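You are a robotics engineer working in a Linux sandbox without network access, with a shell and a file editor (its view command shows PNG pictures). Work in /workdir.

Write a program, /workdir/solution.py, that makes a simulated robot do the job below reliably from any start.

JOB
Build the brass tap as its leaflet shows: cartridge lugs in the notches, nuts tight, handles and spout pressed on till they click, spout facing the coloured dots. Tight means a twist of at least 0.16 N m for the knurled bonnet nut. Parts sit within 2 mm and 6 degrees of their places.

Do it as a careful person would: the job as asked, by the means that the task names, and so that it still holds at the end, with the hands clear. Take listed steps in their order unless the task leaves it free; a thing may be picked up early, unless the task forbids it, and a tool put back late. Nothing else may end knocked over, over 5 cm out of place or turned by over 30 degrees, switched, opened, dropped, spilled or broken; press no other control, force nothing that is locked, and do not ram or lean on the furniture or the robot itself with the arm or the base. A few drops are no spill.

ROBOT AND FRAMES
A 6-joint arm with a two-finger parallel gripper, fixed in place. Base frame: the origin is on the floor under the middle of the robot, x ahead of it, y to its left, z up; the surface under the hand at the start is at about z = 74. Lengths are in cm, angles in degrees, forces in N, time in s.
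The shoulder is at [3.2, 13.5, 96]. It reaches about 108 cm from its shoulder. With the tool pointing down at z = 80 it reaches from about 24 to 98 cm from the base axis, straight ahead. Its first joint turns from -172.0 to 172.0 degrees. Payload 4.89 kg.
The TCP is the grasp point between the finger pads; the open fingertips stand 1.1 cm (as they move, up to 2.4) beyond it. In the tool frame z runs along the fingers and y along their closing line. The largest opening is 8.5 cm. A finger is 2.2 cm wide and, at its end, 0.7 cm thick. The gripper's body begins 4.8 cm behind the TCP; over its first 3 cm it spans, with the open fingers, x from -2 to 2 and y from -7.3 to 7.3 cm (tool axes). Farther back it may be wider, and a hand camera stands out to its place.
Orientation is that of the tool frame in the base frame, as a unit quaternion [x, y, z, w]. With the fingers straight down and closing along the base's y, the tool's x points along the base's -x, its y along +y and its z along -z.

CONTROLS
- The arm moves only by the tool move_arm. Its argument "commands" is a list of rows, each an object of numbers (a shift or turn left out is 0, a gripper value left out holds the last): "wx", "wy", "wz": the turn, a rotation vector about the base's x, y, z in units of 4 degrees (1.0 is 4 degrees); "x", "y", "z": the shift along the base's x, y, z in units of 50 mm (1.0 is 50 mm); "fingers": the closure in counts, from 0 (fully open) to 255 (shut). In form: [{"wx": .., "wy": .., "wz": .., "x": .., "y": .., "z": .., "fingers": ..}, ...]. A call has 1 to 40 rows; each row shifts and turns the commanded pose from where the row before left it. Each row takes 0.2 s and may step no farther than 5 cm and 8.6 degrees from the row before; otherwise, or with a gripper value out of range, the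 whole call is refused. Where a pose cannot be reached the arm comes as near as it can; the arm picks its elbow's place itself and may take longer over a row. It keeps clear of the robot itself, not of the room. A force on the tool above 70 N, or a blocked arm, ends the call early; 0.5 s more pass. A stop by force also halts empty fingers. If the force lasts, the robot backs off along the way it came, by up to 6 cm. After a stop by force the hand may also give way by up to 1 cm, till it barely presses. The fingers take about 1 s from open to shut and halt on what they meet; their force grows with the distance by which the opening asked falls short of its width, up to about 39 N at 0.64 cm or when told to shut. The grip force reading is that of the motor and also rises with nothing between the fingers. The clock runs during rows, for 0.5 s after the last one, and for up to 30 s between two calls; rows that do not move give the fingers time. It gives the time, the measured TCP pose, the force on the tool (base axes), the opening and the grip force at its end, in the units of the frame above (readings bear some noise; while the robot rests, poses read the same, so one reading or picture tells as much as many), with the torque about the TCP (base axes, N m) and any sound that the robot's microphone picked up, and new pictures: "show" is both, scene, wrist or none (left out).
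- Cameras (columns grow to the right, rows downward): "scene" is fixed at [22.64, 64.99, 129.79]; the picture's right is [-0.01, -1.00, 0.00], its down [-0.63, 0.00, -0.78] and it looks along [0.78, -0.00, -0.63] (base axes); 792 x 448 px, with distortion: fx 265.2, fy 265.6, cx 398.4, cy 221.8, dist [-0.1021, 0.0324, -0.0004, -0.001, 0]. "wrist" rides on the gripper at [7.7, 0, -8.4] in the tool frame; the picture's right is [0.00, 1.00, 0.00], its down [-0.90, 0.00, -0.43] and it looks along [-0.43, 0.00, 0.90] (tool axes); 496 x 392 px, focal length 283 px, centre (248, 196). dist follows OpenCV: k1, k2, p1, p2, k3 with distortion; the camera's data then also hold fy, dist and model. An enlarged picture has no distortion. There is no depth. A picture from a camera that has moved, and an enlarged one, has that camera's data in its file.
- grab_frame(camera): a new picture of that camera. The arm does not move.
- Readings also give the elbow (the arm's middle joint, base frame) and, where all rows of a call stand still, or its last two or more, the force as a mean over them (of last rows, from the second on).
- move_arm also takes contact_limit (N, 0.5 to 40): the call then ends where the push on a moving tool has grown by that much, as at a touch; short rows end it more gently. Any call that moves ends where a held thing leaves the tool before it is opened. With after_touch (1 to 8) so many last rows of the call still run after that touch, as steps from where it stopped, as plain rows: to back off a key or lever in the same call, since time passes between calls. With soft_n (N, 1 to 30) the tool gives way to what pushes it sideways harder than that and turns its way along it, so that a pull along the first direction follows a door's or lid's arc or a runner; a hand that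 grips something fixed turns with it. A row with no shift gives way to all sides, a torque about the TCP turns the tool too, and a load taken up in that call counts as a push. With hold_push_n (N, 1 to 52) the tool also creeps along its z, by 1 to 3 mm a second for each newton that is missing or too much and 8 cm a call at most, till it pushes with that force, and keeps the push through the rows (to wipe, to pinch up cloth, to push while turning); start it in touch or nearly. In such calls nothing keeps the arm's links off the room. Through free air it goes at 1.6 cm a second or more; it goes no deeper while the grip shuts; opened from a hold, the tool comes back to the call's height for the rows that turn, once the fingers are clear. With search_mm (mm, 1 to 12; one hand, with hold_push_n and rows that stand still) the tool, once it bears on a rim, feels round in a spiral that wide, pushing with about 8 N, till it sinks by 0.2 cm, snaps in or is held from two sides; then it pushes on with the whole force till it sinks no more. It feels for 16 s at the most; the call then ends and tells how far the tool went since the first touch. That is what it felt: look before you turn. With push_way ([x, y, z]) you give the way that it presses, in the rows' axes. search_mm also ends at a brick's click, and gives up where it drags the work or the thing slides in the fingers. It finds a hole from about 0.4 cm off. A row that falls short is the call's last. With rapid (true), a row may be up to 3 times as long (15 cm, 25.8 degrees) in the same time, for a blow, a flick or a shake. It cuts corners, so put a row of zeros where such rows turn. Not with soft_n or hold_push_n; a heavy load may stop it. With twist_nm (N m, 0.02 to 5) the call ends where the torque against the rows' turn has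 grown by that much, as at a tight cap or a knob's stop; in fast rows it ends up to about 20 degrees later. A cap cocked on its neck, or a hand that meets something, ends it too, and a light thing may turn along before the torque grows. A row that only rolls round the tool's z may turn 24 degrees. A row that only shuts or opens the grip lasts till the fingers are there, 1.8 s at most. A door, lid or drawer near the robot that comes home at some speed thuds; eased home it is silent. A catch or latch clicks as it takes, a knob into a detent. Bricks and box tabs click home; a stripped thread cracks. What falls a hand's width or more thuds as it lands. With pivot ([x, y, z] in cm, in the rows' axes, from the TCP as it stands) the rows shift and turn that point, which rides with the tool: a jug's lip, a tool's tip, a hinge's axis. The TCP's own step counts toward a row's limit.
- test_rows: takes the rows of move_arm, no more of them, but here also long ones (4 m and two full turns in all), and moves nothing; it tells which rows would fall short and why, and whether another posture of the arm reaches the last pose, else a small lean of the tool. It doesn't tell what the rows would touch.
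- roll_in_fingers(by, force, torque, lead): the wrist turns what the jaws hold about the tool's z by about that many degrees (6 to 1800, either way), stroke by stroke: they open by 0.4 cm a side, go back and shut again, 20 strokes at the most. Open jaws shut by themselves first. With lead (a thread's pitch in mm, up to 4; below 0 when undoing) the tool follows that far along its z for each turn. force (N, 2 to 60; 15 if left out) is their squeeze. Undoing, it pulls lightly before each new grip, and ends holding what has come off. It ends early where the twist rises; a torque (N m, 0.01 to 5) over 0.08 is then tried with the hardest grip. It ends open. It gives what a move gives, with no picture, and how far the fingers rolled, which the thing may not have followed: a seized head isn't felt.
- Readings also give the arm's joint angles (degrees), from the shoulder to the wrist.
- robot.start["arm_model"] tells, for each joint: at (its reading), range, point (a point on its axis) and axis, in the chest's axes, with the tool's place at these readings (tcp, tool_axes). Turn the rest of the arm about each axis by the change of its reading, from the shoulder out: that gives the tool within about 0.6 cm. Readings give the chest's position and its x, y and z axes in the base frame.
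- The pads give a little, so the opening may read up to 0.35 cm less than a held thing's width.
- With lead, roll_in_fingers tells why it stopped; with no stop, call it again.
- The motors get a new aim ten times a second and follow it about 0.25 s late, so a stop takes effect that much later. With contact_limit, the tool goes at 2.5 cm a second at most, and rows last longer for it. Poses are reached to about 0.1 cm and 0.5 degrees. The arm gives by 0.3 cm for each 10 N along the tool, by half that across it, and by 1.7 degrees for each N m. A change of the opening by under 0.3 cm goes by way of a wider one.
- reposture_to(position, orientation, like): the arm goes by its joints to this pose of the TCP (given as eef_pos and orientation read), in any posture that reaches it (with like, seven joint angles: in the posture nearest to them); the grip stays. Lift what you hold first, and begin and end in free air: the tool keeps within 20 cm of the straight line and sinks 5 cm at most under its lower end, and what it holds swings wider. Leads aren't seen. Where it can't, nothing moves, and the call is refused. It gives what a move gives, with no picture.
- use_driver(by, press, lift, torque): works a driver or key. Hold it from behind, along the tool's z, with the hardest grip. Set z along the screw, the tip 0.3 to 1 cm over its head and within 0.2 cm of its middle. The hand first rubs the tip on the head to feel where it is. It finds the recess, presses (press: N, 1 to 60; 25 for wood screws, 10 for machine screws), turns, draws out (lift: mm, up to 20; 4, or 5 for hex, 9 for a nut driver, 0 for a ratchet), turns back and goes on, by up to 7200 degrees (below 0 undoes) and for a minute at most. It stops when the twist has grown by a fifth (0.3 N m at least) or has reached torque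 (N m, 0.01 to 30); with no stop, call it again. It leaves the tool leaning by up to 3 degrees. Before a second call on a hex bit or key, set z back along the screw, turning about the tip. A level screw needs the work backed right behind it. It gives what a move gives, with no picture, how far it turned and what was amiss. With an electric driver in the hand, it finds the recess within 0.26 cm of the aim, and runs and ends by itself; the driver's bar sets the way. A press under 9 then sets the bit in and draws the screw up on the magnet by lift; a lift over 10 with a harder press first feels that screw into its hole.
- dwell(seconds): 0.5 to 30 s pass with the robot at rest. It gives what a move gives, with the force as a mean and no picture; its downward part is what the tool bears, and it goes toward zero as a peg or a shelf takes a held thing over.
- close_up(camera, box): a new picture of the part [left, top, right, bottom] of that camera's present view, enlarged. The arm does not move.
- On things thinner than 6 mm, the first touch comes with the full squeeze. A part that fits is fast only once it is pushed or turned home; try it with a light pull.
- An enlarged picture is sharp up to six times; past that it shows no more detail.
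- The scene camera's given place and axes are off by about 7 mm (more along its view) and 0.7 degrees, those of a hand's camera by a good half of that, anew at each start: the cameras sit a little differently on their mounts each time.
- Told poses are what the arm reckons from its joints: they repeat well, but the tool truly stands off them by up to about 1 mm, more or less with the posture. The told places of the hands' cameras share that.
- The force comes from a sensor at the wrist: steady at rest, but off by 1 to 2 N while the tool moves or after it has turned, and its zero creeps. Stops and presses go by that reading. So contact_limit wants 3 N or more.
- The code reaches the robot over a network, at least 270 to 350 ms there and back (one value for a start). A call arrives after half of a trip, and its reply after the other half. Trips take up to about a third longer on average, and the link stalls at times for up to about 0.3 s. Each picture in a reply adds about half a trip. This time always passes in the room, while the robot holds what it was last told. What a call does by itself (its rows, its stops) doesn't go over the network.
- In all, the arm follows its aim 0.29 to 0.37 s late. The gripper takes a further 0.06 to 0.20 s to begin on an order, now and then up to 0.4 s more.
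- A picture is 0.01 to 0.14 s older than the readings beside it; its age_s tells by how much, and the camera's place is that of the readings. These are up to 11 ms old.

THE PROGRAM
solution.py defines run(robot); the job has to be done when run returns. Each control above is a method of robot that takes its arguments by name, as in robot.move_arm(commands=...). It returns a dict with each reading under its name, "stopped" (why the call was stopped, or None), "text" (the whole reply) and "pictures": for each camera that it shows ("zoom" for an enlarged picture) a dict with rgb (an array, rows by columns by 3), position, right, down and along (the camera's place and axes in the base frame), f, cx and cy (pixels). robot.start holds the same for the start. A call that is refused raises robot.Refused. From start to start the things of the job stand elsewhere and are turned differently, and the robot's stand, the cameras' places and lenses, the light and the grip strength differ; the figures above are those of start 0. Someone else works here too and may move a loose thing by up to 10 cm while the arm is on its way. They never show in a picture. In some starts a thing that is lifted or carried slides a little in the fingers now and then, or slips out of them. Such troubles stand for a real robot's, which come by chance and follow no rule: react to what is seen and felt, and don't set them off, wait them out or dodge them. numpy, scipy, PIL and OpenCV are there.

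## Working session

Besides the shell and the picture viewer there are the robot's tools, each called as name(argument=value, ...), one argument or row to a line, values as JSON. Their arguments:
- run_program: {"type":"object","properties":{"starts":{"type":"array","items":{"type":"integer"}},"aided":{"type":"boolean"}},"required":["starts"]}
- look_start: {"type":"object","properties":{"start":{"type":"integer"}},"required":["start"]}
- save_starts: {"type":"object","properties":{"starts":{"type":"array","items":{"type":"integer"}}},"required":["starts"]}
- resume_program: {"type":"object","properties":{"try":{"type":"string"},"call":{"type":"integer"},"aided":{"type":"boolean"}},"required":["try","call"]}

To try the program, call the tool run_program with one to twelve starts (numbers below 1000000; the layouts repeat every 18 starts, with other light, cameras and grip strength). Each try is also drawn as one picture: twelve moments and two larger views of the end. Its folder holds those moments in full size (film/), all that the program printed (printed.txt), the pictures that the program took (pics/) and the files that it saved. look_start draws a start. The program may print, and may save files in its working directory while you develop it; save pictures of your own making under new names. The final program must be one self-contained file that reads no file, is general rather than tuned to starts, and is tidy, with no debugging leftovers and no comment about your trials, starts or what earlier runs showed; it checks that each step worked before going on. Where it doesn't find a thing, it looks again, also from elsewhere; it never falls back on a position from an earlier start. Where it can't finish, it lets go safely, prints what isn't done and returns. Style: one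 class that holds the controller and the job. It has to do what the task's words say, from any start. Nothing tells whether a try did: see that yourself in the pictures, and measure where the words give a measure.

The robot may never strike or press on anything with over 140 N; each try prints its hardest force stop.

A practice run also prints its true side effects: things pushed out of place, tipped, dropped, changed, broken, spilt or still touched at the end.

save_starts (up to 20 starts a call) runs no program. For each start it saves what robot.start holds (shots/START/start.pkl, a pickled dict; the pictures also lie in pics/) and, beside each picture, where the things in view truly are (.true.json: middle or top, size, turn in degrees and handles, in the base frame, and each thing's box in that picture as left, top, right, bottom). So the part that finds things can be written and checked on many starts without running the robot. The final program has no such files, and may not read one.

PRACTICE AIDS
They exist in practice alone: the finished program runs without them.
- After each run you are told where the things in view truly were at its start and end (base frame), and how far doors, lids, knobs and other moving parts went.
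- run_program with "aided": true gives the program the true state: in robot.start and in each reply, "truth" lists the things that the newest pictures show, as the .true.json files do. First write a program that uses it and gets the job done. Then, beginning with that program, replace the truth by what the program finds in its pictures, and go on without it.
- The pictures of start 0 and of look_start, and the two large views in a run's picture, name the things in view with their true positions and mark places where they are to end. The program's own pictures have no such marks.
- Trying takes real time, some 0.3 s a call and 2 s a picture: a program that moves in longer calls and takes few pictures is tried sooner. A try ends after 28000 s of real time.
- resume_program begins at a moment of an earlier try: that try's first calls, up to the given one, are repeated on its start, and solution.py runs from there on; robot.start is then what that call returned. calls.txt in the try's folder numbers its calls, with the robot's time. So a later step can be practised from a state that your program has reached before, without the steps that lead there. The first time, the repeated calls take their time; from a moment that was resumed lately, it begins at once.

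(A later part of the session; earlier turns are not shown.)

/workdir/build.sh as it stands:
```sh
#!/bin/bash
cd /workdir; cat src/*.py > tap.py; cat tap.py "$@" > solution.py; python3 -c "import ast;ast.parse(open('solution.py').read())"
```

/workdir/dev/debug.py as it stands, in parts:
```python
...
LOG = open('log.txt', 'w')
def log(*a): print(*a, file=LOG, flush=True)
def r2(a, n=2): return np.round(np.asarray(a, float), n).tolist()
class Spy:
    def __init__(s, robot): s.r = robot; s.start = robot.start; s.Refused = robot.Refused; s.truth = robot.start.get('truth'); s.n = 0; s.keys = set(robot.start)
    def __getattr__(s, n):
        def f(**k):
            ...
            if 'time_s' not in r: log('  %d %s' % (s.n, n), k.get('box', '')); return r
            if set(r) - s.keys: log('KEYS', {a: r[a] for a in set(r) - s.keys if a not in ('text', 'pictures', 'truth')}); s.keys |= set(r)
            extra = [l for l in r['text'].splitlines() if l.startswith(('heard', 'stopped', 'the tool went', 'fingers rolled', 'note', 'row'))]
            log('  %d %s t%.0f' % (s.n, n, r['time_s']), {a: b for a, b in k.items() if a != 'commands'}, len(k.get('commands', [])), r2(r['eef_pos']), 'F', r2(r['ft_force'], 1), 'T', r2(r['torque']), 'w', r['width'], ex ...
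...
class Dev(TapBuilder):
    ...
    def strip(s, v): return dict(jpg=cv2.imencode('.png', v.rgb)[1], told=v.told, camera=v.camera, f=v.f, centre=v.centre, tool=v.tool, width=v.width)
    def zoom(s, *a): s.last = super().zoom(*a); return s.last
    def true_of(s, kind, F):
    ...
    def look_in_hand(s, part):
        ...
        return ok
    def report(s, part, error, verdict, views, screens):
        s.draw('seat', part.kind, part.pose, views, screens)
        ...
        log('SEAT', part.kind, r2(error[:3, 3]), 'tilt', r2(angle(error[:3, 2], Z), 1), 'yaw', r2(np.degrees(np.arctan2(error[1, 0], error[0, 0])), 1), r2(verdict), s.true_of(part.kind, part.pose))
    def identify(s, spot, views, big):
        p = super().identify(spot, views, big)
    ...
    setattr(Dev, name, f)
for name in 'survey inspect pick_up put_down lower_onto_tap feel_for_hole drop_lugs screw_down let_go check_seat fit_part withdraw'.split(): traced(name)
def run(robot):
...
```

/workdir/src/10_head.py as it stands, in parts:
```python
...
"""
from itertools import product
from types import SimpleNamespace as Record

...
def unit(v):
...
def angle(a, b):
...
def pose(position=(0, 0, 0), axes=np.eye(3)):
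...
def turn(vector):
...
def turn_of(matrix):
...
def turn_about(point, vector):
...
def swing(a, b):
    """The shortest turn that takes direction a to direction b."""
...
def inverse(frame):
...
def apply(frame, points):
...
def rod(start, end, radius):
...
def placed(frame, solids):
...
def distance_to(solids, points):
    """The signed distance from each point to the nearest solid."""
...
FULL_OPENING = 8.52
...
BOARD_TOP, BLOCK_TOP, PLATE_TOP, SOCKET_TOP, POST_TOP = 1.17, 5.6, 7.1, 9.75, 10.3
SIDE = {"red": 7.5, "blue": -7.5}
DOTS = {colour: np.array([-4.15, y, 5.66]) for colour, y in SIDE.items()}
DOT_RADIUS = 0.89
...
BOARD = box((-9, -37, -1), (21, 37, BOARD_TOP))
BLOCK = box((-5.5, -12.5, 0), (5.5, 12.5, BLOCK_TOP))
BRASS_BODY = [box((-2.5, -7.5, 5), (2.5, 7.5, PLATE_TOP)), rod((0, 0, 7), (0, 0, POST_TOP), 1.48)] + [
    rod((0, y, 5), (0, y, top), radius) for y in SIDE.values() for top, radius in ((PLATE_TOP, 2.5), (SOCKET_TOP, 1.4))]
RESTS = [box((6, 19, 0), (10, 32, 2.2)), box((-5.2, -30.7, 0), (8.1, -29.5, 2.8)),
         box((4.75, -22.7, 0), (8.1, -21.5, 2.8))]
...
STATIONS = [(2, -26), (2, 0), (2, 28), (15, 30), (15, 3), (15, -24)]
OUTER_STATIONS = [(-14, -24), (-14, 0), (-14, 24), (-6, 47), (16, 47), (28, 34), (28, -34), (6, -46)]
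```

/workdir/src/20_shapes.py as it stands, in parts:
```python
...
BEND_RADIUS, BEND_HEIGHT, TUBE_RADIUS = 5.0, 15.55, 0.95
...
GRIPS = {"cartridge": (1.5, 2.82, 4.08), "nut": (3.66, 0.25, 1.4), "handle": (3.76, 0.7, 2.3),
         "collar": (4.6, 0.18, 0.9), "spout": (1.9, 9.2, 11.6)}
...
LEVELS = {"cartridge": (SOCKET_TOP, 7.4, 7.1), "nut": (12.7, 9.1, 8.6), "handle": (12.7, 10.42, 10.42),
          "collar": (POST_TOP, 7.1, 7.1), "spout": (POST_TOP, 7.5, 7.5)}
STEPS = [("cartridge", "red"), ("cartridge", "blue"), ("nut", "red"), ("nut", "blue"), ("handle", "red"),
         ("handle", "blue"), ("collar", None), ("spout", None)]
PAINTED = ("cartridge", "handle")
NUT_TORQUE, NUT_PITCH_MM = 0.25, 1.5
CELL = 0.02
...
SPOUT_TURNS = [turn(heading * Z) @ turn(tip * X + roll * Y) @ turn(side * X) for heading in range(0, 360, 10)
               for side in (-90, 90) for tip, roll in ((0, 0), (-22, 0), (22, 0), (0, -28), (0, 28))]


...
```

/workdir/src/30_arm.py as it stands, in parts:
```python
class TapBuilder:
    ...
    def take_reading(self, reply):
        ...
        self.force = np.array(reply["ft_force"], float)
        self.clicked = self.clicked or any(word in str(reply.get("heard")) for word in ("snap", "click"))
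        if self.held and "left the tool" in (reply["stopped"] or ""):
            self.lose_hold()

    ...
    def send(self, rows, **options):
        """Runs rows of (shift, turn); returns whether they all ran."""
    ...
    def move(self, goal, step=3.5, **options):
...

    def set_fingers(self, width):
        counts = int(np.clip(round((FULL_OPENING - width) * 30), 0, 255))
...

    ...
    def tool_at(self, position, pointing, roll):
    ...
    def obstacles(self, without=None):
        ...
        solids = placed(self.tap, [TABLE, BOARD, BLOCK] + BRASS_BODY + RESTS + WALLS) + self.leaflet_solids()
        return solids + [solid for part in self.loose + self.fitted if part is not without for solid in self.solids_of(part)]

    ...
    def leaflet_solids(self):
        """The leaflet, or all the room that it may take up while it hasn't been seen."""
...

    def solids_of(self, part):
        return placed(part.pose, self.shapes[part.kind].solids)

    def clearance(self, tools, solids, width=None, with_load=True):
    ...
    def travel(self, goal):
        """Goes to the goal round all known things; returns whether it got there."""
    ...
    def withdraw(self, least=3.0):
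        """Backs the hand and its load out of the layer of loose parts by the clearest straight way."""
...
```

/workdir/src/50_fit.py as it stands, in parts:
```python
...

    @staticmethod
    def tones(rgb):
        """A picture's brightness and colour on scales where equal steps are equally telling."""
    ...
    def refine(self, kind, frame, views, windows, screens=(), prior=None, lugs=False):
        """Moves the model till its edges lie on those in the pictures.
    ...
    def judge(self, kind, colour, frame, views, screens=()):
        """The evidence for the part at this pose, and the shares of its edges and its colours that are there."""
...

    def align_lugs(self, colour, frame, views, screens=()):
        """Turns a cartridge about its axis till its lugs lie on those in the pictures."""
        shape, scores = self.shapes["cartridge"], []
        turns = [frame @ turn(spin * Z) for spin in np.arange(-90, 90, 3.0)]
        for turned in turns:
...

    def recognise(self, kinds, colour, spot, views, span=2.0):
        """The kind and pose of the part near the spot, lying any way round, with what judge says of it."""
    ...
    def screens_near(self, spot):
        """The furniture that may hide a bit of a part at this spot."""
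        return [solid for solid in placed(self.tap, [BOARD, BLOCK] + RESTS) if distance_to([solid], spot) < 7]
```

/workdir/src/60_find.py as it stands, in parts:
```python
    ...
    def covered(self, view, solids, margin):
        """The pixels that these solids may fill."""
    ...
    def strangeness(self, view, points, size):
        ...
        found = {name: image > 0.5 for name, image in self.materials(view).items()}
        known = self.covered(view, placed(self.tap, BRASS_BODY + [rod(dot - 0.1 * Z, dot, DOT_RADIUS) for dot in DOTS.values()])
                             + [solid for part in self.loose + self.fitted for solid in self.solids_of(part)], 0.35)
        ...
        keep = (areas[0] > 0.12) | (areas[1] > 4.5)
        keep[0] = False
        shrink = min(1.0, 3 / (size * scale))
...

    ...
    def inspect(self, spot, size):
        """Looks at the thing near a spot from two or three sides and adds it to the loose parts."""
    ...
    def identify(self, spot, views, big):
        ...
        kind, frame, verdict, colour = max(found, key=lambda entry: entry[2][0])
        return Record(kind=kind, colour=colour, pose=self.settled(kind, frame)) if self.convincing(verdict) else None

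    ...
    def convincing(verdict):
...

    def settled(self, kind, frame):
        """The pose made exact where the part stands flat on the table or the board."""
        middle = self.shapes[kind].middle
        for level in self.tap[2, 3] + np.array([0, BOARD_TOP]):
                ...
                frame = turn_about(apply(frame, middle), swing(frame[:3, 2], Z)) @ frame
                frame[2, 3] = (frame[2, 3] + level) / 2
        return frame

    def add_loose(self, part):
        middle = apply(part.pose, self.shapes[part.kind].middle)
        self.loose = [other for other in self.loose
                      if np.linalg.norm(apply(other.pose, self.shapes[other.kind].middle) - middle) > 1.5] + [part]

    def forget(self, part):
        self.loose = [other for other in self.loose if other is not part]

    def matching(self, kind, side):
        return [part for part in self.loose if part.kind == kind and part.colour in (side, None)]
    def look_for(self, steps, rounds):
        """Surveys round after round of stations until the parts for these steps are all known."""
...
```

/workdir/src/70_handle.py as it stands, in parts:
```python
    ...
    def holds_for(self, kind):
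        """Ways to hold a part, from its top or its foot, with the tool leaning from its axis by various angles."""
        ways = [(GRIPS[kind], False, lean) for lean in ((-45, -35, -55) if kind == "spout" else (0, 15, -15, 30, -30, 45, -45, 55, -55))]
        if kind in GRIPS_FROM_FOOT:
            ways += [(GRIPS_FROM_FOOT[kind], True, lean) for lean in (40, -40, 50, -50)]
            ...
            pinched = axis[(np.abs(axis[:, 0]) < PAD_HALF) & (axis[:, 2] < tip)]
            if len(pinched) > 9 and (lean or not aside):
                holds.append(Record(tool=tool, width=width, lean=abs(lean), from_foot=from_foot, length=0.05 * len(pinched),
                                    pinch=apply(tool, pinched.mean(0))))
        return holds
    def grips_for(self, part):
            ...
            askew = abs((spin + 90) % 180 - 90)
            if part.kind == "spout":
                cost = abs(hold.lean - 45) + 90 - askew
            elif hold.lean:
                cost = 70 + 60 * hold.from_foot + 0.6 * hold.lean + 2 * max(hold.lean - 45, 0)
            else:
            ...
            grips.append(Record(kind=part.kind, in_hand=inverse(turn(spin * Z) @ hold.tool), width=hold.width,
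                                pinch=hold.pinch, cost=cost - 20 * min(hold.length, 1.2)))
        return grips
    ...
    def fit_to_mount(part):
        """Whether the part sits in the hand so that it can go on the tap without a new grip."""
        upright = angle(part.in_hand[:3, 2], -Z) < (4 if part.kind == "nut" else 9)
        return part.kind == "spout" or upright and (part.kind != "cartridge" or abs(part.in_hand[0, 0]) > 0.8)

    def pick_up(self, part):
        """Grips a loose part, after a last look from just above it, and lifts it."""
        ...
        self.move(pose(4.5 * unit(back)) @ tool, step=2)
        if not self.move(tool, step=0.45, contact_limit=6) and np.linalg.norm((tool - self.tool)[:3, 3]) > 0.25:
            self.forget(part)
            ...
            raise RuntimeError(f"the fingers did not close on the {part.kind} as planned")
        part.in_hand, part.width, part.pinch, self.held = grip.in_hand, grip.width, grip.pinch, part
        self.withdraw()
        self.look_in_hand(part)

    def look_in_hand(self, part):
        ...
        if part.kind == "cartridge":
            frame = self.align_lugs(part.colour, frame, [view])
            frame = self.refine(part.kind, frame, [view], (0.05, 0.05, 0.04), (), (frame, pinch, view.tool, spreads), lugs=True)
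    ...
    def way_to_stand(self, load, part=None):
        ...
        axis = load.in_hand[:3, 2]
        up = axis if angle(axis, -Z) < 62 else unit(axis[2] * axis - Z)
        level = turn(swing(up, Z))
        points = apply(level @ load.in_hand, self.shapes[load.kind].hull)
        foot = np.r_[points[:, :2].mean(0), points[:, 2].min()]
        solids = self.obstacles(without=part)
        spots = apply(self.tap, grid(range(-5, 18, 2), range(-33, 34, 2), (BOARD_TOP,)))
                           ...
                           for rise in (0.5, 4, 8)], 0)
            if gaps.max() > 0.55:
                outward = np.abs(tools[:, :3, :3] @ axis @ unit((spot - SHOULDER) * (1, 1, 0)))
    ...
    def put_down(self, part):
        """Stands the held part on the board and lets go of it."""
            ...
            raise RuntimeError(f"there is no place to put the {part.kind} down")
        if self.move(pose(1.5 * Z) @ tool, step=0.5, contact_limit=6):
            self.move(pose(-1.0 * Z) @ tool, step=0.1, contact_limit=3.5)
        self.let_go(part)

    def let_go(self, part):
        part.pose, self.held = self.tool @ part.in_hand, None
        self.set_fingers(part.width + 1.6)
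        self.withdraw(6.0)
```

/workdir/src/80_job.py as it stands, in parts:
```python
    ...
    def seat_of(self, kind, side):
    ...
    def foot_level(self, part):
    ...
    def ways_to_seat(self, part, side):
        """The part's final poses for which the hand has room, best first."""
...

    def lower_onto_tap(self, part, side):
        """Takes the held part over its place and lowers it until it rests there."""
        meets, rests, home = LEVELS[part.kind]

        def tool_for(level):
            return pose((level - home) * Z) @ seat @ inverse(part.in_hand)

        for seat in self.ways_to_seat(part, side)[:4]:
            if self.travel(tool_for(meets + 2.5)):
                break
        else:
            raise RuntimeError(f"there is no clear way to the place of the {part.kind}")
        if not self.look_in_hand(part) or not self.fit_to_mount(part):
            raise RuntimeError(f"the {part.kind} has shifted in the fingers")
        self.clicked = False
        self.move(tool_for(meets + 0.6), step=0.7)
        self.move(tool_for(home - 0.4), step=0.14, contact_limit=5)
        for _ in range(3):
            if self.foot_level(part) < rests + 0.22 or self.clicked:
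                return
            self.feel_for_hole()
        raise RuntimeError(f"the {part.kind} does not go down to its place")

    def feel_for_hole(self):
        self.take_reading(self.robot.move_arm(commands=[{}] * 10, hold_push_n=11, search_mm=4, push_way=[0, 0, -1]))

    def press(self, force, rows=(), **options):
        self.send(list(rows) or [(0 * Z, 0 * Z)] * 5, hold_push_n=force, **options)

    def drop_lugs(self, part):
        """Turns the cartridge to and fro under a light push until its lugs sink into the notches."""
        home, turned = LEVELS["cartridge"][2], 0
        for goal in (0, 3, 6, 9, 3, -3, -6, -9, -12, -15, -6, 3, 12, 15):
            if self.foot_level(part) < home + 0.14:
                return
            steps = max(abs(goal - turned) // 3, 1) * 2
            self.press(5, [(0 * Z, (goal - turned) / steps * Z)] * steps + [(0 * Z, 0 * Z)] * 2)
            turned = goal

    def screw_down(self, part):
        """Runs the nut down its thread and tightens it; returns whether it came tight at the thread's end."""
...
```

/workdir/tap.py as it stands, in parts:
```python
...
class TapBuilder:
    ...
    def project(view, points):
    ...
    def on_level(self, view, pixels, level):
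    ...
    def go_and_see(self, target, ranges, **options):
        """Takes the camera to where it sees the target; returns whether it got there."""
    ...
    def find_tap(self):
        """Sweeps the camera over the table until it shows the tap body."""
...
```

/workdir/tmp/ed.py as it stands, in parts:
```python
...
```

```bash
cd /workdir
cat > tmp/e1.py <<'E'
from ed import *
sub('src/30_arm.py',
('''        self.clicked = self.clicked or any(word in str(reply.get("heard")) for word in ("snap", "click"))
''','''        for sound in re.findall("snap|click|pop", str(reply.get("heard"))):
            self.clicked = sound != "pop"
'''),
('''    def set_fingers(self, width):''','''    def approach(self, goal, step):
        """Goes to the goal gently; returns False if something is in the way."""
        return any(self.move(goal, step, contact_limit=6) or np.linalg.norm((goal - self.tool)[:3, 3]) < 0.25
                   for _ in range(2))

    def set_fingers(self, width):'''))
sub('src/10_head.py',('from itertools import product\n','import re\nfrom itertools import product\n'))
sub('src/20_shapes.py',('PAINTED = ("cartridge", "handle")\n','PAINTED, CLICKING = ("cartridge", "handle"), ("handle", "spout")\nTRIES_PER_STEP = 10\n'))
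sub('src/50_fit.py',
('def align_lugs(self, colour, frame, views, screens=()):','def align_lugs(self, colour, frame, views, screens=(), span=90):'),
('np.arange(-90, 90, 3.0)]','np.arange(-span, span, 2.5)]'),
('for solid in placed(self.tap, [BOARD, BLOCK] + RESTS) if distance_to([solid], spot) < 7]',
 'for solid in fixed if distance_to([solid], spot) < 7]'),
('''        """The furniture that may hide a bit of a part at this spot."""
''','''        """The furniture and the fitted parts that may hide a bit of a part at this spot."""
        fixed = placed(self.tap, [BOARD, BLOCK] + RESTS + BRASS_BODY) + self.solids_of(*self.fitted)
'''))
sub('src/30_arm.py',
('''        return solids + [solid for part in self.loose + self.fitted if part is not without for solid in self.solids_of(part)]''',
 '''        return solids + self.solids_of(*[part for part in self.loose + self.fitted if part is not without])'''),
('''    def solids_of(self, part):
        return placed(part.pose, self.shapes[part.kind].solids)
''','''    def solids_of(self, *parts):
        return [solid for part in parts for solid in placed(part.pose, self.shapes[part.kind].solids)]

    def middle_of(self, part):
        return apply(part.pose, self.shapes[part.kind].middle)
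'''))
between('src/60_find.py','        known = self.covered(view, placed(self.tap, BRASS_BODY','        keep[0] = False','''        body = placed(self.tap, BRASS_BODY + [rod(dot - 0.1 * Z, dot, DOT_RADIUS) for dot in DOTS.values()])
        known = self.covered(view, body + self.solids_of(*self.loose, *self.fitted), 0.35)
        known |= self.covered(view, self.leaflet_solids(), 0.8)
        level = self.tap[2, 3] + 2
        scale = view.f / (view.camera[2, 3] - level + 1)
        telling = (found["brass"] | found["blue"]) & ~known
        count, blobs, _, middles = cv2.connectedComponentsWithStats(
            (telling | (found["red"] | found["glare"]) & ~known).astype(np.uint8))
        depths = np.minimum(self.project(view, self.on_level(view, middles, level))[1], 45)
        areas = [np.bincount(blobs[mask], minlength=count) * (depths / view.f) ** 2 for mask in (telling, found["red"])]
        keep = (areas[0] > 0.12) | (areas[1] > 4.5)
''')
between('src/60_find.py','    def add_loose','    def matching','''    def add_loose(self, part):
        self.loose = [other for other in self.loose
                      if np.linalg.norm(self.middle_of(other) - self.middle_of(part)) > 1.5] + [part]

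    def forget(self, part):
        self.loose = [other for other in self.loose if other is not part]
        self.fitted = [other for other in self.fitted if other is not part]

''')
sub('src/60_find.py',
('Record(kind=kind, colour=colour, pose=self.settled(kind, frame)) if self.convincing(verdict) else None',
 'self.new_part(kind, colour, frame) if self.convincing(verdict) else None'),
('''    def settled(self, kind, frame):
        """The pose made exact where the part stands flat on the table or the board."""
''','''    def new_part(self, kind, colour, frame):
        """A part's record, its pose made exact where it stands flat on the table or the board."""
'''),
('''                frame[2, 3] = (frame[2, 3] + level) / 2
        return frame
''','''                frame[2, 3] = (frame[2, 3] + level) / 2
        return Record(kind=kind, colour=colour, pose=frame, side=None)
'''))
open('src/60_find.py','a').write('''
    def two_views(self, spot, radius):
        views = []
        self.set_fingers(FULL_OPENING)
        for _ in range(2):
            if self.go_and_see(spot, (28, 32, 36) if radius > 6 else (17, 20, 24), avoid=views, slant=45):
                views.append(self.zoom(spot, radius))
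        return views

    def look_on_tap(self, kind, side):
        """Looks for a part on the tap's three posts, where a survey can't tell it from the body."""
        colour = side if kind in PAINTED else None
        for y in sorted((0, *SIDE.values()), key=lambda y: abs(y - SIDE.get(side, 0))):
            spot = apply(self.tap, (0, y, POST_TOP + 0.5))
            if kind == "spout":
                spot = apply(self.seat_of(kind, side), self.shapes[kind].middle)
            views = self.two_views(spot, 18 if kind == "spout" else 6)
            if views:
                _, frame, verdict = self.recognise([kind], colour, spot, views, 3.5)
                part = self.new_part(kind, colour, frame)
                if verdict[0] > 15 and self.convincing(verdict) and all(
                        np.linalg.norm(self.middle_of(other) - self.middle_of(part)) > 1
                        for other in self.fitted if other.kind == kind):
                    self.add_loose(part)
                    return
''')
sub('src/20_shapes.py',('((0, 0), (-22, 0), (22, 0), (0, -28), (0, 28))]','((0, 0), (-22, 0), (22, 0), (0, -28), (0, 28))]\nSPOUT_TURNS += [turn(heading * Z) for heading in range(0, 360, 10)]'))

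sub('src/70_handle.py',
('''        ways = [(GRIPS[kind], False, lean) for lean in ((-45, -35, -55) if kind == "spout" else (0, 15, -15, 30, -30, 45, -45, 55, -55))]
''','''        leans = (-45, -35, -55, -90, -120) if kind == "spout" else (0, 15, -15, 30, -30, 45, -45, 55, -55)
        ways = [(GRIPS[kind], False, lean) for lean in leans]
'''),
('''            if len(pinched) > 9 and (lean or not aside):''','''            if len(pinched) > 9 and (lean or not aside) and tip - pinched[:, 2].mean() > 0.3:'''),
('''cost = abs(hold.lean - 45) + 90 - askew''','''cost = abs(hold.lean - 45) + 90 - askew + 60 * (hold.lean > 60)'''),
('''        if part.kind == "spout":
            return bool(self.ways_to_seat(grip, None))
''',''),
('''    @staticmethod
    def fit_to_mount(part):''','''    def fit_to_mount(self, part):'''),
('''        upright = angle(part.in_hand[:3, 2], -Z) < (4 if part.kind == "nut" else 9)
        return part.kind == "spout" or upright and (''','''        if part.kind == "spout":
            return bool(self.ways_to_seat(part, None))
        upright = angle(part.in_hand[:3, 2], -Z) < (4 if part.kind == "nut" else 9)
        return upright and ('''),
('''        if not self.move(tool, step=0.45, contact_limit=6) and np.linalg.norm((tool - self.tool)[:3, 3]) > 0.25:''','''        if not self.approach(tool, 0.45):'''),
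('''        part.in_hand, part.width, part.pinch, self.held = grip.in_hand, grip.width, grip.pinch, part
        self.withdraw()
''','''        if part.kind == "nut" and part.side:
            self.take_reading(self.robot.roll_in_fingers(by=-1440, force=20, torque=2 * NUT_TORQUE, lead=-NUT_PITCH_MM))
            self.set_fingers(0)
        part.in_hand, part.width, part.pinch, self.held = grip.in_hand, grip.width, grip.pinch, part
        self.withdraw(6.0 if part.side else 3.0)
        part.side = None
'''),
('frame = self.align_lugs(part.colour, frame, [view])','frame = self.align_lugs(part.colour, frame, [view], span=30)'),
('''        up = axis if angle(axis, -Z) < 62 else unit(axis[2] * axis - Z)
''','''        up = axis if angle(axis, -Z) < 62 else unit(axis[2] * axis - Z)
        if load.kind == "spout":
            up = -np.sign(load.in_hand[2, 1]) * load.in_hand[:3, 1]
'''),
('''        foot = np.r_[points[:, :2].mean(0), points[:, 2].min()]
''','''        foot = np.r_[(points.min(0) + points.max(0))[:2] / 2, points[:, 2].min()]
        skin = apply(load.in_hand, self.shapes[load.kind].sparse_skin)
'''),
('''            if gaps.max() > 0.55:''','''            skins = skin @ tools[:, :3, :3].transpose(0, 2, 1) + tools[:, None, :3, 3]
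            gaps = np.minimum(gaps, distance_to(solids[2:], skins).min(1))
            if gaps.max() > 0.55:'''),
('''        if self.move(pose(1.5 * Z) @ tool, step=0.5, contact_limit=6):''','''        if self.approach(pose(1.5 * Z) @ tool, 0.5):'''),
('''        part.pose, self.held = self.tool @ part.in_hand, None
        self.set_fingers(part.width + 1.6)
        self.withdraw(6.0)
''','''        self.release(part, 1.6)
        self.withdraw(6.0)

    def release(self, part, spare):
        part.pose, self.held = self.tool @ part.in_hand, None
        self.add_loose(part)
        self.set_fingers(part.width + spare)
'''))
between('src/80_job.py','    def lower_onto_tap',None,'''    def lower_onto_tap(self, part, side):
        """Takes the held part over its place and lowers it until it rests there."""
        meets, rests, home = LEVELS[part.kind]

        def tool_for(level):
            return pose((level - home) * Z) @ seat @ inverse(part.in_hand)

        for seat in self.ways_to_seat(part, side)[:4]:
            if self.travel(tool_for(meets + 2.5)):
                break
        else:
            raise RuntimeError(f"there is no clear way to the place of the {part.kind}")
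        if not self.look_in_hand(part) or not self.fit_to_mount(part):
            raise RuntimeError(f"the {part.kind} has shifted in the fingers")
        self.clicked = False
        self.move(tool_for(meets + 0.6), step=0.7)
        self.move(tool_for(home - 0.4), step=0.14, contact_limit=5)
        for _ in range(3):
            if self.foot_level(part) < rests + 0.22 or self.clicked:
                return
            self.take_reading(self.robot.move_arm(commands=[{}] * 10, hold_push_n=11, search_mm=4, push_way=[0, 0, -1]))
        if self.foot_level(part) > rests + 0.22 and not self.clicked:
            raise RuntimeError(f"the {part.kind} does not go down to its place")

    def drop_lugs(self, part):
        """Turns the cartridge to and fro under a light push until its lugs sink into the notches."""
        turned = 0
        for goal in (0, 4, 8, -4, -8, -12, -16, 12, 16, 0):
            if self.foot_level(part) < LEVELS["cartridge"][2] + 0.14:
                return
            steps = max(abs(goal - turned) // 2, 1)
            self.send([(0 * Z, (goal - turned) / steps * Z)] * steps + [(0 * Z, 0 * Z)] * 3, hold_push_n=5)
            turned = goal
        raise RuntimeError("the cartridge's lugs don't find the notches")

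    def click_home(self, part):
        """Presses a handle or the spout on, harder each time, until it clicks."""
        for force in (6, 10, 16):
            if not self.clicked:
                self.move(pose(-0.8 * Z) @ self.tool, step=0.06, contact_limit=force)
        if not self.clicked:
            raise RuntimeError(f"the {part.kind} doesn't click")

    def screw_down(self, part):
        """Grips the nut anew, square to its thread, and turns it; returns whether it came tight."""
        self.release(part, 1.0)
        square = turn_about(self.tool[:3, 3], swing(self.tool[:3, 2], -Z)) @ self.tool
        square[:2, 3] = self.seat_of("nut", part.side)[:2, 3]
        self.move(pose(0.6 * Z) @ square)
        self.move(square)
        for _ in range(4):
            self.take_reading(self.robot.roll_in_fingers(by=1440, force=20, torque=NUT_TORQUE, lead=NUT_PITCH_MM))
            if self.reply["stopped"]:
                break
        tight = "torque asked for" in (self.reply["stopped"] or "")
        part.pose = self.seat_of("nut", part.side)
        self.withdraw(6.0)
        return tight

    def mount(self, part, side):
        """Puts the held part in its place and lets go; returns whether it was made fast as it should be."""
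        self.lower_onto_tap(part, side)
        part.side = side or "middle"
        if part.kind == "nut":
            return self.screw_down(part)
        if part.kind == "cartridge":
            self.drop_lugs(part)
        if part.kind in CLICKING:
            self.click_home(part)
        self.let_go(part)
        return self.clicked or part.kind not in CLICKING

    def check_seat(self, part):
        """Measures a part on the tap from two sides; it counts as fitted only if it sits in its place."""
        seat, shape = self.seat_of(part.kind, part.side), self.shapes[part.kind]
        big = part.kind == "spout"
        views = self.two_views(apply(seat, shape.height * 0.65 * Z - big * BEND_RADIUS * X), 13 if big else 3.8)
        self.forget(part)
        screens = self.screens_near(seat[:3, 3])
        windows = (0.5, 0.35, 0.25) * big + (0.15, 0.1, 0.07, 0.05)
        frames = [self.refine(part.kind, pose(rise * Z) @ part.pose, views, windows, screens) for rise in (0, 0.3, 0.6)]
        verdict, part.pose = max(((self.judge(part.kind, part.colour, frame, views, screens), frame) for frame in frames),
                                 key=lambda entry: entry[0][0])
        if not self.convincing(verdict):
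            raise RuntimeError(f"the {part.kind} is not to be seen in its place")
        error = inverse(seat) @ part.pose
        turned = np.linalg.norm(turn_of(error)) if big else angle(error[:3, 2], Z)
        if np.linalg.norm(error[:3, 3]) > 0.2 or turned > 4:
            self.add_loose(part)
            raise RuntimeError(f"the {part.kind} doesn't sit in its place")
        self.fitted.append(part)

    def take_part(self, kind, side):
        """Finds a part and gets it into the hand in a grip that suits its place, putting it down to change grips."""
        for _ in range(4):
            here = [apply(inverse(self.tap), self.tool[:3, 3])[:2]]
            self.look_for([(kind, side)], (here, STATIONS, OUTER_STATIONS))
            if not self.matching(kind, side):
                self.look_on_tap(kind, side)
            if not self.matching(kind, side):
                raise RuntimeError(f"the {kind} is nowhere to be seen")
            part = min(self.matching(kind, side), key=lambda part: (not part.side, angle(part.pose[:3, 2], Z)))
            self.pick_up(part)
            if self.fit_to_mount(part):
                return part
            self.put_down(part)
        raise RuntimeError(f"no grip on the {kind} suits its place")

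    def fit_part(self, kind, side):
        """One try at a step of the leaflet."""
        part = self.take_part(kind, side)
        if not self.mount(part, side):
            raise RuntimeError(f"the {kind} isn't fast")
        self.check_seat(part)

    def steps_left(self):
        done = [(part.kind, part.side) for part in self.fitted]
        return [(kind, side) for kind, side in STEPS if (kind, side or "middle") not in done]

    def recover(self):
        """After a setback: gets the hand out of the way, empty and open."""
        if self.held:
            self.withdraw(6.0)
            self.look_in_hand(self.held)
            self.held.side = None
            self.put_down(self.held)
            self.calibrate()
        else:
            self.withdraw()
        self.set_fingers(FULL_OPENING)

    def assemble(self):
        """Works through the leaflet, trying a step again after a setback, and checks the outer parts at the end."""
        setbacks, troubled = dict.fromkeys(STEPS, 0), False
        while self.steps_left() and setbacks[self.steps_left()[0]] < TRIES_PER_STEP:
            step = self.steps_left()[0]
            try:
                if troubled:
                    self.recover()
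                troubled = False
                self.fit_part(*step)
                if not self.steps_left():
                    for part in [part for part in self.fitted if part.kind == "handle"]:
                        self.check_seat(part)
            except (RuntimeError, self.robot.Refused) as trouble:
                print(f"Setback: {trouble}.")
                setbacks[step] += 1
                troubled = True

    def leave(self):
        """Sets down whatever is still in the hand and takes the hand well clear of the tap."""
        if self.held:
            part = self.held
            try:
                self.put_down(part)
            except RuntimeError:
                if self.held:
                    self.move(pose((self.tap[2, 3] - self.tool[2, 3]) * Z) @ self.tool, step=0.3, contact_limit=5)
                    self.let_go(part)
        self.withdraw()
        self.set_fingers(FULL_OPENING)
        any(self.travel(self.tool_at(apply(self.tap, spot), -Z, 0)) for spot in RESTING_SPOTS)

    def build(self):
        try:
            if any(self.find_tap() and self.calibrate() for _ in range(3)):
                self.look_for(STEPS, (STATIONS, STATIONS, OUTER_STATIONS))
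                self.assemble()
                self.leave()
            else:
                print("The tap body wasn't found.")
        except (RuntimeError, self.robot.Refused) as trouble:
            print(f"Stopped: {trouble}.")
        left = [f"{kind} ({side})" if side else kind for kind, side in self.steps_left()]
        print("Not done: " + ", ".join(left) if left else "The tap is built.")
''')
sub('src/70_handle.py',('''            self.move(pose(-1.0 * Z) @ tool, step=0.1, contact_limit=3.5)
        self.let_go(part)
''','''            self.move(pose(-1.0 * Z) @ tool, step=0.1, contact_limit=3.5)
        self.let_go(part)
        self.forget(part)
        self.set_fingers(FULL_OPENING)
        self.inspect(self.middle_of(part), 4.0 if part.kind == "spout" else 1.2)
'''))
sub('src/10_head.py',('OUTER_STATIONS =','RESTING_SPOTS = [(-12, 22, 36), (-12, -22, 36), (0, 22, 40)]\nOUTER_STATIONS ='))
between('dev/debug.py','    def report(','    def identify','''    def two_views(s, *a): s.views = super().two_views(*a); return s.views
    def check_seat(s, part):
        log('CHECK_SEAT', part.kind); before = part.pose.copy()
        try: super().check_seat(part)
        finally:
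            keep = s.fitted; s.fitted = [p for p in keep if p is not part]; seat = s.seat_of(part.kind, part.side); screens = s.screens_near(seat[:3, 3]); s.fitted = keep
            views = s.views; error = inverse(seat) @ part.pose; t = s.true_of(part.kind, part.pose)
            s.draw('seat', part.kind, part.pose, views, screens)
            s.saved.append(dict(what='seat', kind=part.kind, colour=part.colour, side=part.side, before=before, pose=part.pose.copy(), views=[s.strip(v) for v in views], screens=screens, truth=t, tap=s.tap, n=s.robot.n))
            log('SEAT', part.kind, r2(error[:3, 3]), 'tilt', r2(angle(error[:3, 2], Z), 1), 'yaw', r2(np.degrees(np.arctan2(error[1, 0], error[0, 0])), 1), len(views), r2(s.judge(part.kind, part.colour, part.pose, views, screens)), t and (t['yaw'], t['tilt'], t['foot_top_z'][0]))
''')
sub('dev/debug.py',("put_down lower_onto_tap feel_for_hole drop_lugs screw_down let_go check_seat fit_part withdraw","put_down lower_onto_tap drop_lugs screw_down let_go fit_part recover look_on_tap calibrate leave"),
("            if set(r) - s.keys: log('KEYS', {a: r[a] for a in set(r) - s.keys if a not in ('text', 'pictures', 'truth')}); s.keys |= set(r)\n",""),
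("extra = [l for l","extra = [l[:70] for l"),
("class Spy:","_print = print\ndef print(*a, **k):\n    _print(*a, **k)\n    if 'file' not in k: _print('PRINT', *a, file=LOG, flush=True)\nclass Spy:"))
E
cd tmp && python3 e1.py; cd .. ; ls src; cat tmp/t7.py | head -30; cat tmp/t9.py
```

```text
10_head.py
20_shapes.py
30_arm.py
40_camera.py
50_fit.py
60_find.py
70_handle.py
80_job.py
90_run.py
from ds import *
import time
fits={}; [fits.update(pickle.load(open(f,'rb'))) for f in ('fits_18.pkl','fits_27.pkl')]
ims=[]
for s in sorted(RUNS):
    b,D=load(s); t=time.time(); b.find_leaflet(D['survey']); t=time.time()-t
    L=[q for q in D['things'] if 'leaflet' in q['name']]
    c=apply(b.leaflet@turn(27*Y),(0,0,29.7/2)) if b.leaflet is not None else np.zeros(3)
    msg='%d leaf %s %s %.1fs'%(s,(c-L[0]['centre']).round(1) if L else None, round(turn_of(b.leaflet)[2]-90-L[0]['yaw']) if L else '',t)
    G=apply(b.tap,grid(np.arange(-30,44,.4),np.arange(-58,58,.4),(2.4,)))
    m=np.max([b.strangeness(v,G,4.) for v in D['survey']],0); sp=[p for p in D['parts'] if p['kind']=='spout'][0]
    msg+=' spout %.2f %s'%(m.max(),(G[m.argmax()]-sp['truth']['centre']).round(1)[:2])
    i=[i for i,p in enumerate(D['parts']) if p['kind']=='spout'][0]; b.loose=[Record(kind='spout',pose=fits[s,i][1])]
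    todo={i:p for i,p in enumerate(D['parts']) if p['kind']!='spout'}; rej=np.ones(len(G))
    for _ in range(12):
        m=np.max([b.strangeness(v,G,1.2) for v in D['survey']],0)*rej
        if m.max()<.08: break
        g=G[m.argmax()]; d={i:np.linalg.norm((g-p['truth']['centre'])[:2]) for i,p in todo.items()}; i=min(d,key=d.get) if d else None
        if i is not None and d[i]<3.5: msg+=' %s%.2f/%.1f'%(todo[i]['kind'][:3],m.max(),d[i]); b.loose.append(Record(kind=todo.pop(i)['kind'],pose=fits[s,i][1]))
        else: msg+=' FALSE%.2f%s'%(m.max(),apply(inverse(b.tap),g)[:2].round()); rej*=np.linalg.norm(G-g,axis=1)>3
    print(msg,'MISSED' if todo else '',[p['truth']['name'] for p in todo.values()] or '')
from ds import *
import time
fits={}; [fits.update(pickle.load(open(f,'rb'))) for f in ('fits_18.pkl','fits_27.pkl')]
for s in sorted(RUNS):
    b,D=load(s); b.find_leaflet(D['survey']); msg=str(s); t=time.time()
    b.loose=[Record(kind=fits[s,i][0],colour=p['colour'],pose=b.settled(fits[s,i][0],fits[s,i][1])) for i,p in enumerate(D['parts']) if fits[s,i][2][0]>10]
    for kind,side in STEPS:
        ps=b.matching(kind,side)
        if not ps: continue
        p=min(ps,key=lambda part: angle(part.pose[:3, 2], Z)); g=next(b.plan_grips(p),None); b.forget(p)
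        if g is None: msg+=' | %s NONE'%kind; continue
        ld=g[0]; tool=p.pose@inverse(ld.in_hand)
        gap=b.clearance(tool@pose(-.7*Z),b.obstacles(),g[1])[0]
        if not b.fit_to_mount(ld) or angle(tool[:3,2],-Z)>5 and kind!='spout' or gap<.7 or not b.ways_to_seat(ld,side):
            msg+=' | %s %s lean%.0f tilt%.0f roll%.0f open%.1f gap%.2f %s'%(kind,'' if b.fit_to_mount(ld) else 'STAGE',angle(ld.in_hand[:3,2],-Z),angle(tool[:3,2],-Z),b.roll_of(tool),g[1]-ld.width,gap,'' if b.ways_to_seat(ld,side) else 'noseat')
        b.fitted.append(Record(kind=kind,pose=b.seat_of(kind,side)))
    print(msg,'%.0fs'%(time.time()-t))Traceback (most recent call last):
  File "/workdir/tmp/e1.py", line 69, in <module>
    open('src/60_find.py','a').write('''
    ~~~~^^^^^^^^^^^^^^^^^^^^^^
FileNotFoundError: [Errno 2] No such file or directory: 'src/60_find.py'
```

```bash
cd /workdir && export OMP_NUM_THREADS=1 OPENBLAS_NUM_THREADS=1 && (echo "from ed import *"; sed -n '69,$p' tmp/e1.py) > tmp/e2.py && cat >> tmp/e2.py <<'E'
sub('src/20_shapes.py',('("collar", None), ("spout", None)]','("collar", "middle"), ("spout", "middle")]'))
sub('src/80_job.py',('part.side = side or "middle"','part.side = side'),('if (kind, side or "middle") not in done]','if (kind, side) not in done]'),
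('[f"{kind} ({side})" if side else kind for kind, side in self.steps_left()]','[f"{side} {kind}" for kind, side in self.steps_left()]'))
sub('src/70_handle.py',('self.ways_to_seat(part, None)','self.ways_to_seat(part, "middle")'))
sub('tmp/t9.py',("[Record(kind=fits[s,i][0],colour=p['colour'],pose=b.settled(fits[s,i][0],fits[s,i][1])) for","[b.new_part(fits[s,i][0],p['colour'],fits[s,i][1]) for"))
E
python3 tmp/e2.py && ./build.sh dev/debug.py && cd tmp && (python3 t7.py > o7.txt & python3 t9.py > o9.txt; wait; cut -c1-200 o7.txt | sed 's/leaf.*s spout/spout/'; cat o9.txt)
```

```text
18 spout 0.23 [ 5.2 -6.4] col0.85/1.0 han0.80/0.8 han0.65/0.6 nut0.57/0.8 nut0.42/0.4 car0.26/0.2 car0.18/1.1  
19 spout 0.25 [ 0.3 -8.7] han0.77/0.5 han0.69/0.8 nut0.65/0.6 nut0.57/0.7 col0.42/0.8 car0.34/0.4 car0.20/0.3  
20 spout 0.25 [-0.3 -8.2] col0.86/1.0 han0.82/1.0 han0.72/0.6 nut0.52/0.1 nut0.42/0.2 car0.38/0.3 FALSE0.27[17. 13.] car0.17/0.8 FALSE0.15[19. 11.] FALSE0.12[18. 16.] FALS
21 spout 0.27 [-0.7 -8.5] han0.81/0.2 han0.77/0.9 nut0.64/0.5 nut0.51/0.3 col0.47/1.0 car0.32/0.3 car0.23/1.2  
22 spout 0.26 [ 0.1 -8.6] han0.71/0.6 nut0.63/0.3 han0.62/1.1 nut0.57/1.1 col0.53/0.6 car0.51/1.6 car0.19/0.3  
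23 spout 0.24 [ 0.5 -8.2] han0.76/0.4 han0.74/0.5 nut0.57/0.9 col0.57/1.8 nut0.45/0.4 car0.40/0.2 car0.27/0.8  
24 spout 0.24 [ 0.1 -8.6] han0.71/0.3 han0.64/0.6 nut0.64/1.4 nut0.57/0.7 col0.46/1.5 car0.43/0.4 car0.13/0.7  
25 spout 0.23 [-0.1 -8.1] han0.77/0.6 han0.75/0.6 col0.55/1.8 nut0.48/0.2 nut0.47/0.5 car0.30/0.3 car0.17/2.0  
26 spout 0.26 [-0.7 -8.1] han0.64/0.9 han0.58/0.7 nut0.58/0.3 col0.51/1.1 nut0.50/0.1 car0.47/0.2 car0.17/0.7  
27 spout 0.26 [-0.5 -8.5] han0.76/0.9 han0.76/0.4 nut0.65/1.0 nut0.52/0.2 col0.47/1.3 car0.32/0.4 car0.24/1.4  
28 spout 0.23 [-0.9 -7.8] han0.81/0.7 han0.72/0.5 nut0.54/0.2 nut0.49/1.3 car0.33/0.2 car0.31/0.9 col0.29/1.6 FALSE0.16[ 13. -33.]  
29 spout 0.27 [-1.5 -8.2] han0.67/0.8 nut0.65/0.6 han0.56/0.4 nut0.52/0.4 col0.48/1.1 car0.42/0.6 car0.16/1.0  
30 spout 0.23 [ 0.  -8.7] han0.80/0.4 han0.77/0.6 col0.55/1.7 nut0.53/0.4 nut0.40/0.3 car0.33/0.2 car0.33/0.2  
31 spout 0.23 [-0.1 -8.2] han0.78/0.1 han0.68/0.5 col0.61/2.1 nut0.53/0.7 car0.42/2.0 nut0.37/0.2 car0.35/0.2  
32 spout 0.25 [-0.3 -8.5] han0.75/0.8 han0.61/0.3 car0.51/0.3 car0.50/0.3 nut0.49/0.0 nut0.44/0.2 col0.44/0.9  
33 spout 0.24 [ 0.5 -8.3] han0.72/0.8 col0.61/1.7 nut0.57/1.4 han0.55/0.5 nut0.45/0.8 car0.31/0.3 car0.15/0.8  
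34 spout 0.24 [-0.6 -8.7] han0.80/1.0 han0.63/0.8 nut0.43/0.5 nut0.42/0.5 car0.40/0.2 col0.37/1.6 car0.25/1.4  
35 spout 0.25 [ 6.1 -6. ] han0.80/0.5 han0.69/0.3 nut0.66/0.4 nut0.50/0.4 car0.46/0.4 col0.40/1.0 car0.25/1.7  
18 | collar  lean0 tilt21 roll-21 open2.0 gap0.90  5s
19 4s
20 | cartridge STAGE lean15 tilt15 roll1 open2.0 gap2.58  | nut STAGE lean15 tilt15 roll-3 open2.0 gap1.21  | collar NONE 4s
21 5s
22 | cartridge STAGE lean130 tilt40 roll-70 open2.0 gap0.67 noseat | nut  lean0 tilt21 roll-1 open2.0 gap1.04  | handle STAGE lean45 tilt46 roll39 open2.0 gap1.02  3s
23 5s
24 5s
25 | nut  lean0 tilt33 roll17 open2.0 gap0.84  4s
26 | handle STAGE lean130 tilt41 roll-75 open2.0 gap1.11 noseat 5s
27 5s
28 | cartridge STAGE lean30 tilt30 roll6 open2.0 gap2.32  | nut  lean0 tilt21 roll7 open2.0 gap1.08  4s
29 | nut  lean0 tilt0 roll14 open2.0 gap0.67  | handle STAGE lean30 tilt30 roll5 open2.0 gap1.53  4s
30 | handle STAGE lean15 tilt4 roll2 open2.0 gap1.14  5s
31 | cartridge NONE 4s
32 | handle  lean0 tilt25 roll-5 open2.0 gap1.05  5s
33 | nut  lean0 tilt21 roll-2 open2.0 gap0.85  | nut  lean0 tilt23 roll-5 open2.0 gap1.11  5s
34 5s
35 | nut STAGE lean15 tilt13 roll-17 open2.0 gap1.50  5s
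```

```bash
cd /workdir && export OMP_NUM_THREADS=1 OPENBLAS_NUM_THREADS=1 && cat > tmp/e3.py <<'E'
from ed import *
sub('src/70_handle.py',(" and tip - pinched[:, 2].mean() > 0.3:",":"),
("""length=0.05 * len(pinched),
                                    pinch=apply(tool, pinched.mean(0))))""","""pinch=apply(tool, pinched.mean(0)),
                                    firmness=min(0.05 * len(pinched), 1.2) + 2 * min(tip - pinched[:, 2].mean(), 0.6)))"""),
("cost=cost - 20 * min(hold.length, 1.2)))","cost=cost - 20 * hold.firmness))"))
E
python3 tmp/e3.py && ./build.sh dev/debug.py && cd tmp && sed -i "s/for s in sorted(RUNS):/for s in [int(a) for a in sys.argv[1:]] or sorted(RUNS):/" t9.py && sed -i '1a import sys' t9.py && python3 t9.py 20 31 22 26; python3 - <<'E'
from sv import *
b=builder()
for k in ('collar','cartridge','spout'):
    print(k,[(h.lean,int(h.from_foot),round(h.firmness,1)) for h in b.holds_for(k)][::2])
E
```

```text
20 | cartridge STAGE lean15 tilt15 roll1 open2.0 gap2.58  | nut STAGE lean15 tilt15 roll-3 open2.0 gap1.21  | collar STAGE lean15 tilt1 roll-22 open2.0 gap1.20  4s
31 | cartridge STAGE lean45 tilt45 roll21 open2.0 gap0.73  5s
22 | cartridge STAGE lean130 tilt40 roll-70 open2.0 gap0.67 noseat | nut  lean0 tilt21 roll-1 open2.0 gap1.04  | handle STAGE lean45 tilt46 roll39 open2.0 gap1.02  5s
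26 | handle STAGE lean130 tilt41 roll-75 open2.0 gap1.11 noseat 6s
collar [(0, 0, np.float64(1.4)), (15, 0, np.float64(1.1)), (15, 0, np.float64(0.9)), (15, 0, np.float64(1.2)), (30, 0, np.float64(1.1)), (45, 0, np.float64(1.1)), (55, 0, np.float64(1.2)), (40, 1, np.float64(2.2)), (40, 1, np.float64(2.4)), (40, 1, 2.4), (40, 1, np.float64(1.8)), (40, 1, np.float64(1.5)), (40, 1, 2.4), (50, 1, np.float64(2.0)), (50, 1, np.float64(2.2)), (50, 1, 2.4), (50, 1, np.float64(1.4)), (50, 1, np.float64(0.9)), (50, 1, 2.4)]
cartridge [(0, 0, 2.4), (15, 0, np.float64(2.0)), (15, 0, np.float64(2.2)), (15, 0, np.float64(2.3)), (15, 0, np.float64(1.9)), (15, 0, np.float64(2.0)), (15, 0, np.float64(2.2)), (15, 0, np.float64(2.3)), (30, 0, np.float64(1.5)), (30, 0, np.float64(1.8)), (30, 0, np.float64(2.1)), (30, 0, np.float64(1.2)), (30, 0, np.float64(0.9)), (30, 0, np.float64(2.1)), (45, 0, np.float64(1.1)), (45, 0, np.float64(2.0)), (45, 0, np.float64(1.1)), (45, 0, np.float64(2.0)), (55, 0, np.float64(1.5)), (55, 0, np.float64(0.9)), (55, 0, np.float64(2.1)), (40, 1, np.float64(2.3)), (40, 1, 2.4), (40, 1, 2.4), (40, 1, np.float64(2.0)), (40, 1, np.float64(1.6)), (40, 1, 2.4), (50, 1, np.float64(2.0)), (50, 1, np.float64(2.2)), (50, 1, 2.4), (50, 1, np.float64(1.6)), (50, 1, np.float64(1.0)), (50, 1, 2.4)]
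spout [(45, 0, np.float64(2.3)), (45, 0, 2.4), (45, 0, 2.4), (35, 0, 2.4), (35, 0, 2.4), (35, 0, 2.4), (55, 0, np.float64(2.0)), (55, 0, np.float64(2.1)), (55, 0, np.float64(2.4)), (90, 0, np.float64(1.5)), (90, 0, 2.4), (120, 0, np.float64(1.1)), (120, 0, np.float64(2.0))]
```

```bash
cd /workdir && cat > tmp/sum.py <<'E'
import sys,glob,re,ast
for d in sorted(sum([glob.glob('/workdir/runs/%s*'%a) for a in sys.argv[1:]],[])):
    out=[];ctx='';worst=[0,0,1];fm=0
    for l in open(d+'/log.txt'):
        if l.startswith('FIT_PART'): ctx=l.split()[1][:4]+l.split()[2][0]; out.append('|'+ctx)
        elif l.startswith('PRINT'): out.append('<'+l[6:].strip().replace('Setback: ','')+'>')
        elif l.startswith(('PUT_DOWN','LOOK_ON','SURVEY')): out.append(l[:3].lower())
        elif l.startswith('HAND') and l.split()[2]=='False': out.append('HAND?')
        elif l.startswith('IDENT') and l.strip().endswith('3 None'): out.append('id?')
        elif l.startswith('SEAT'):
            m=re.match(r'SEAT \w+ (\[.*?\]) tilt (\S+) yaw (\S+) (\d) (\[.*?\])',l); e=ast.literal_eval(m[1]); v=ast.literal_eval(m[5])
            worst=[max(worst[0],sum(x*x for x in e)**.5),max(worst[1],float(m[2])),min(worst[2],v[1])]
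            if 'spout' in l: out.append('yaw'+m[3])
        elif l.startswith('  '):
            h=re.search(r'heard: ([^\'"]*)',l)
            if h and h[1]!='snap': out.append(h[1].upper()+'@'+l.split()[0])
            if 'search_mm' in l: out.append('s')
            elif 'hold_push' in l: out.append('tw')
            f=re.search(r'F (\[.*?\])',l)
            if f:
                F=sum(x*x for x in ast.literal_eval(f[1]))**.5
                if F>9 and 'hold_push' not in l: out.append('F%d@%s'%(F,l.split()[0]))
            n=l.split()[0]
    print(d.split('/')[-1],n,'calls; seat worst %.2f cm %.1f deg edge %.2f:'%tuple(worst),' '.join(out))
E
```

```text
(no output)
```

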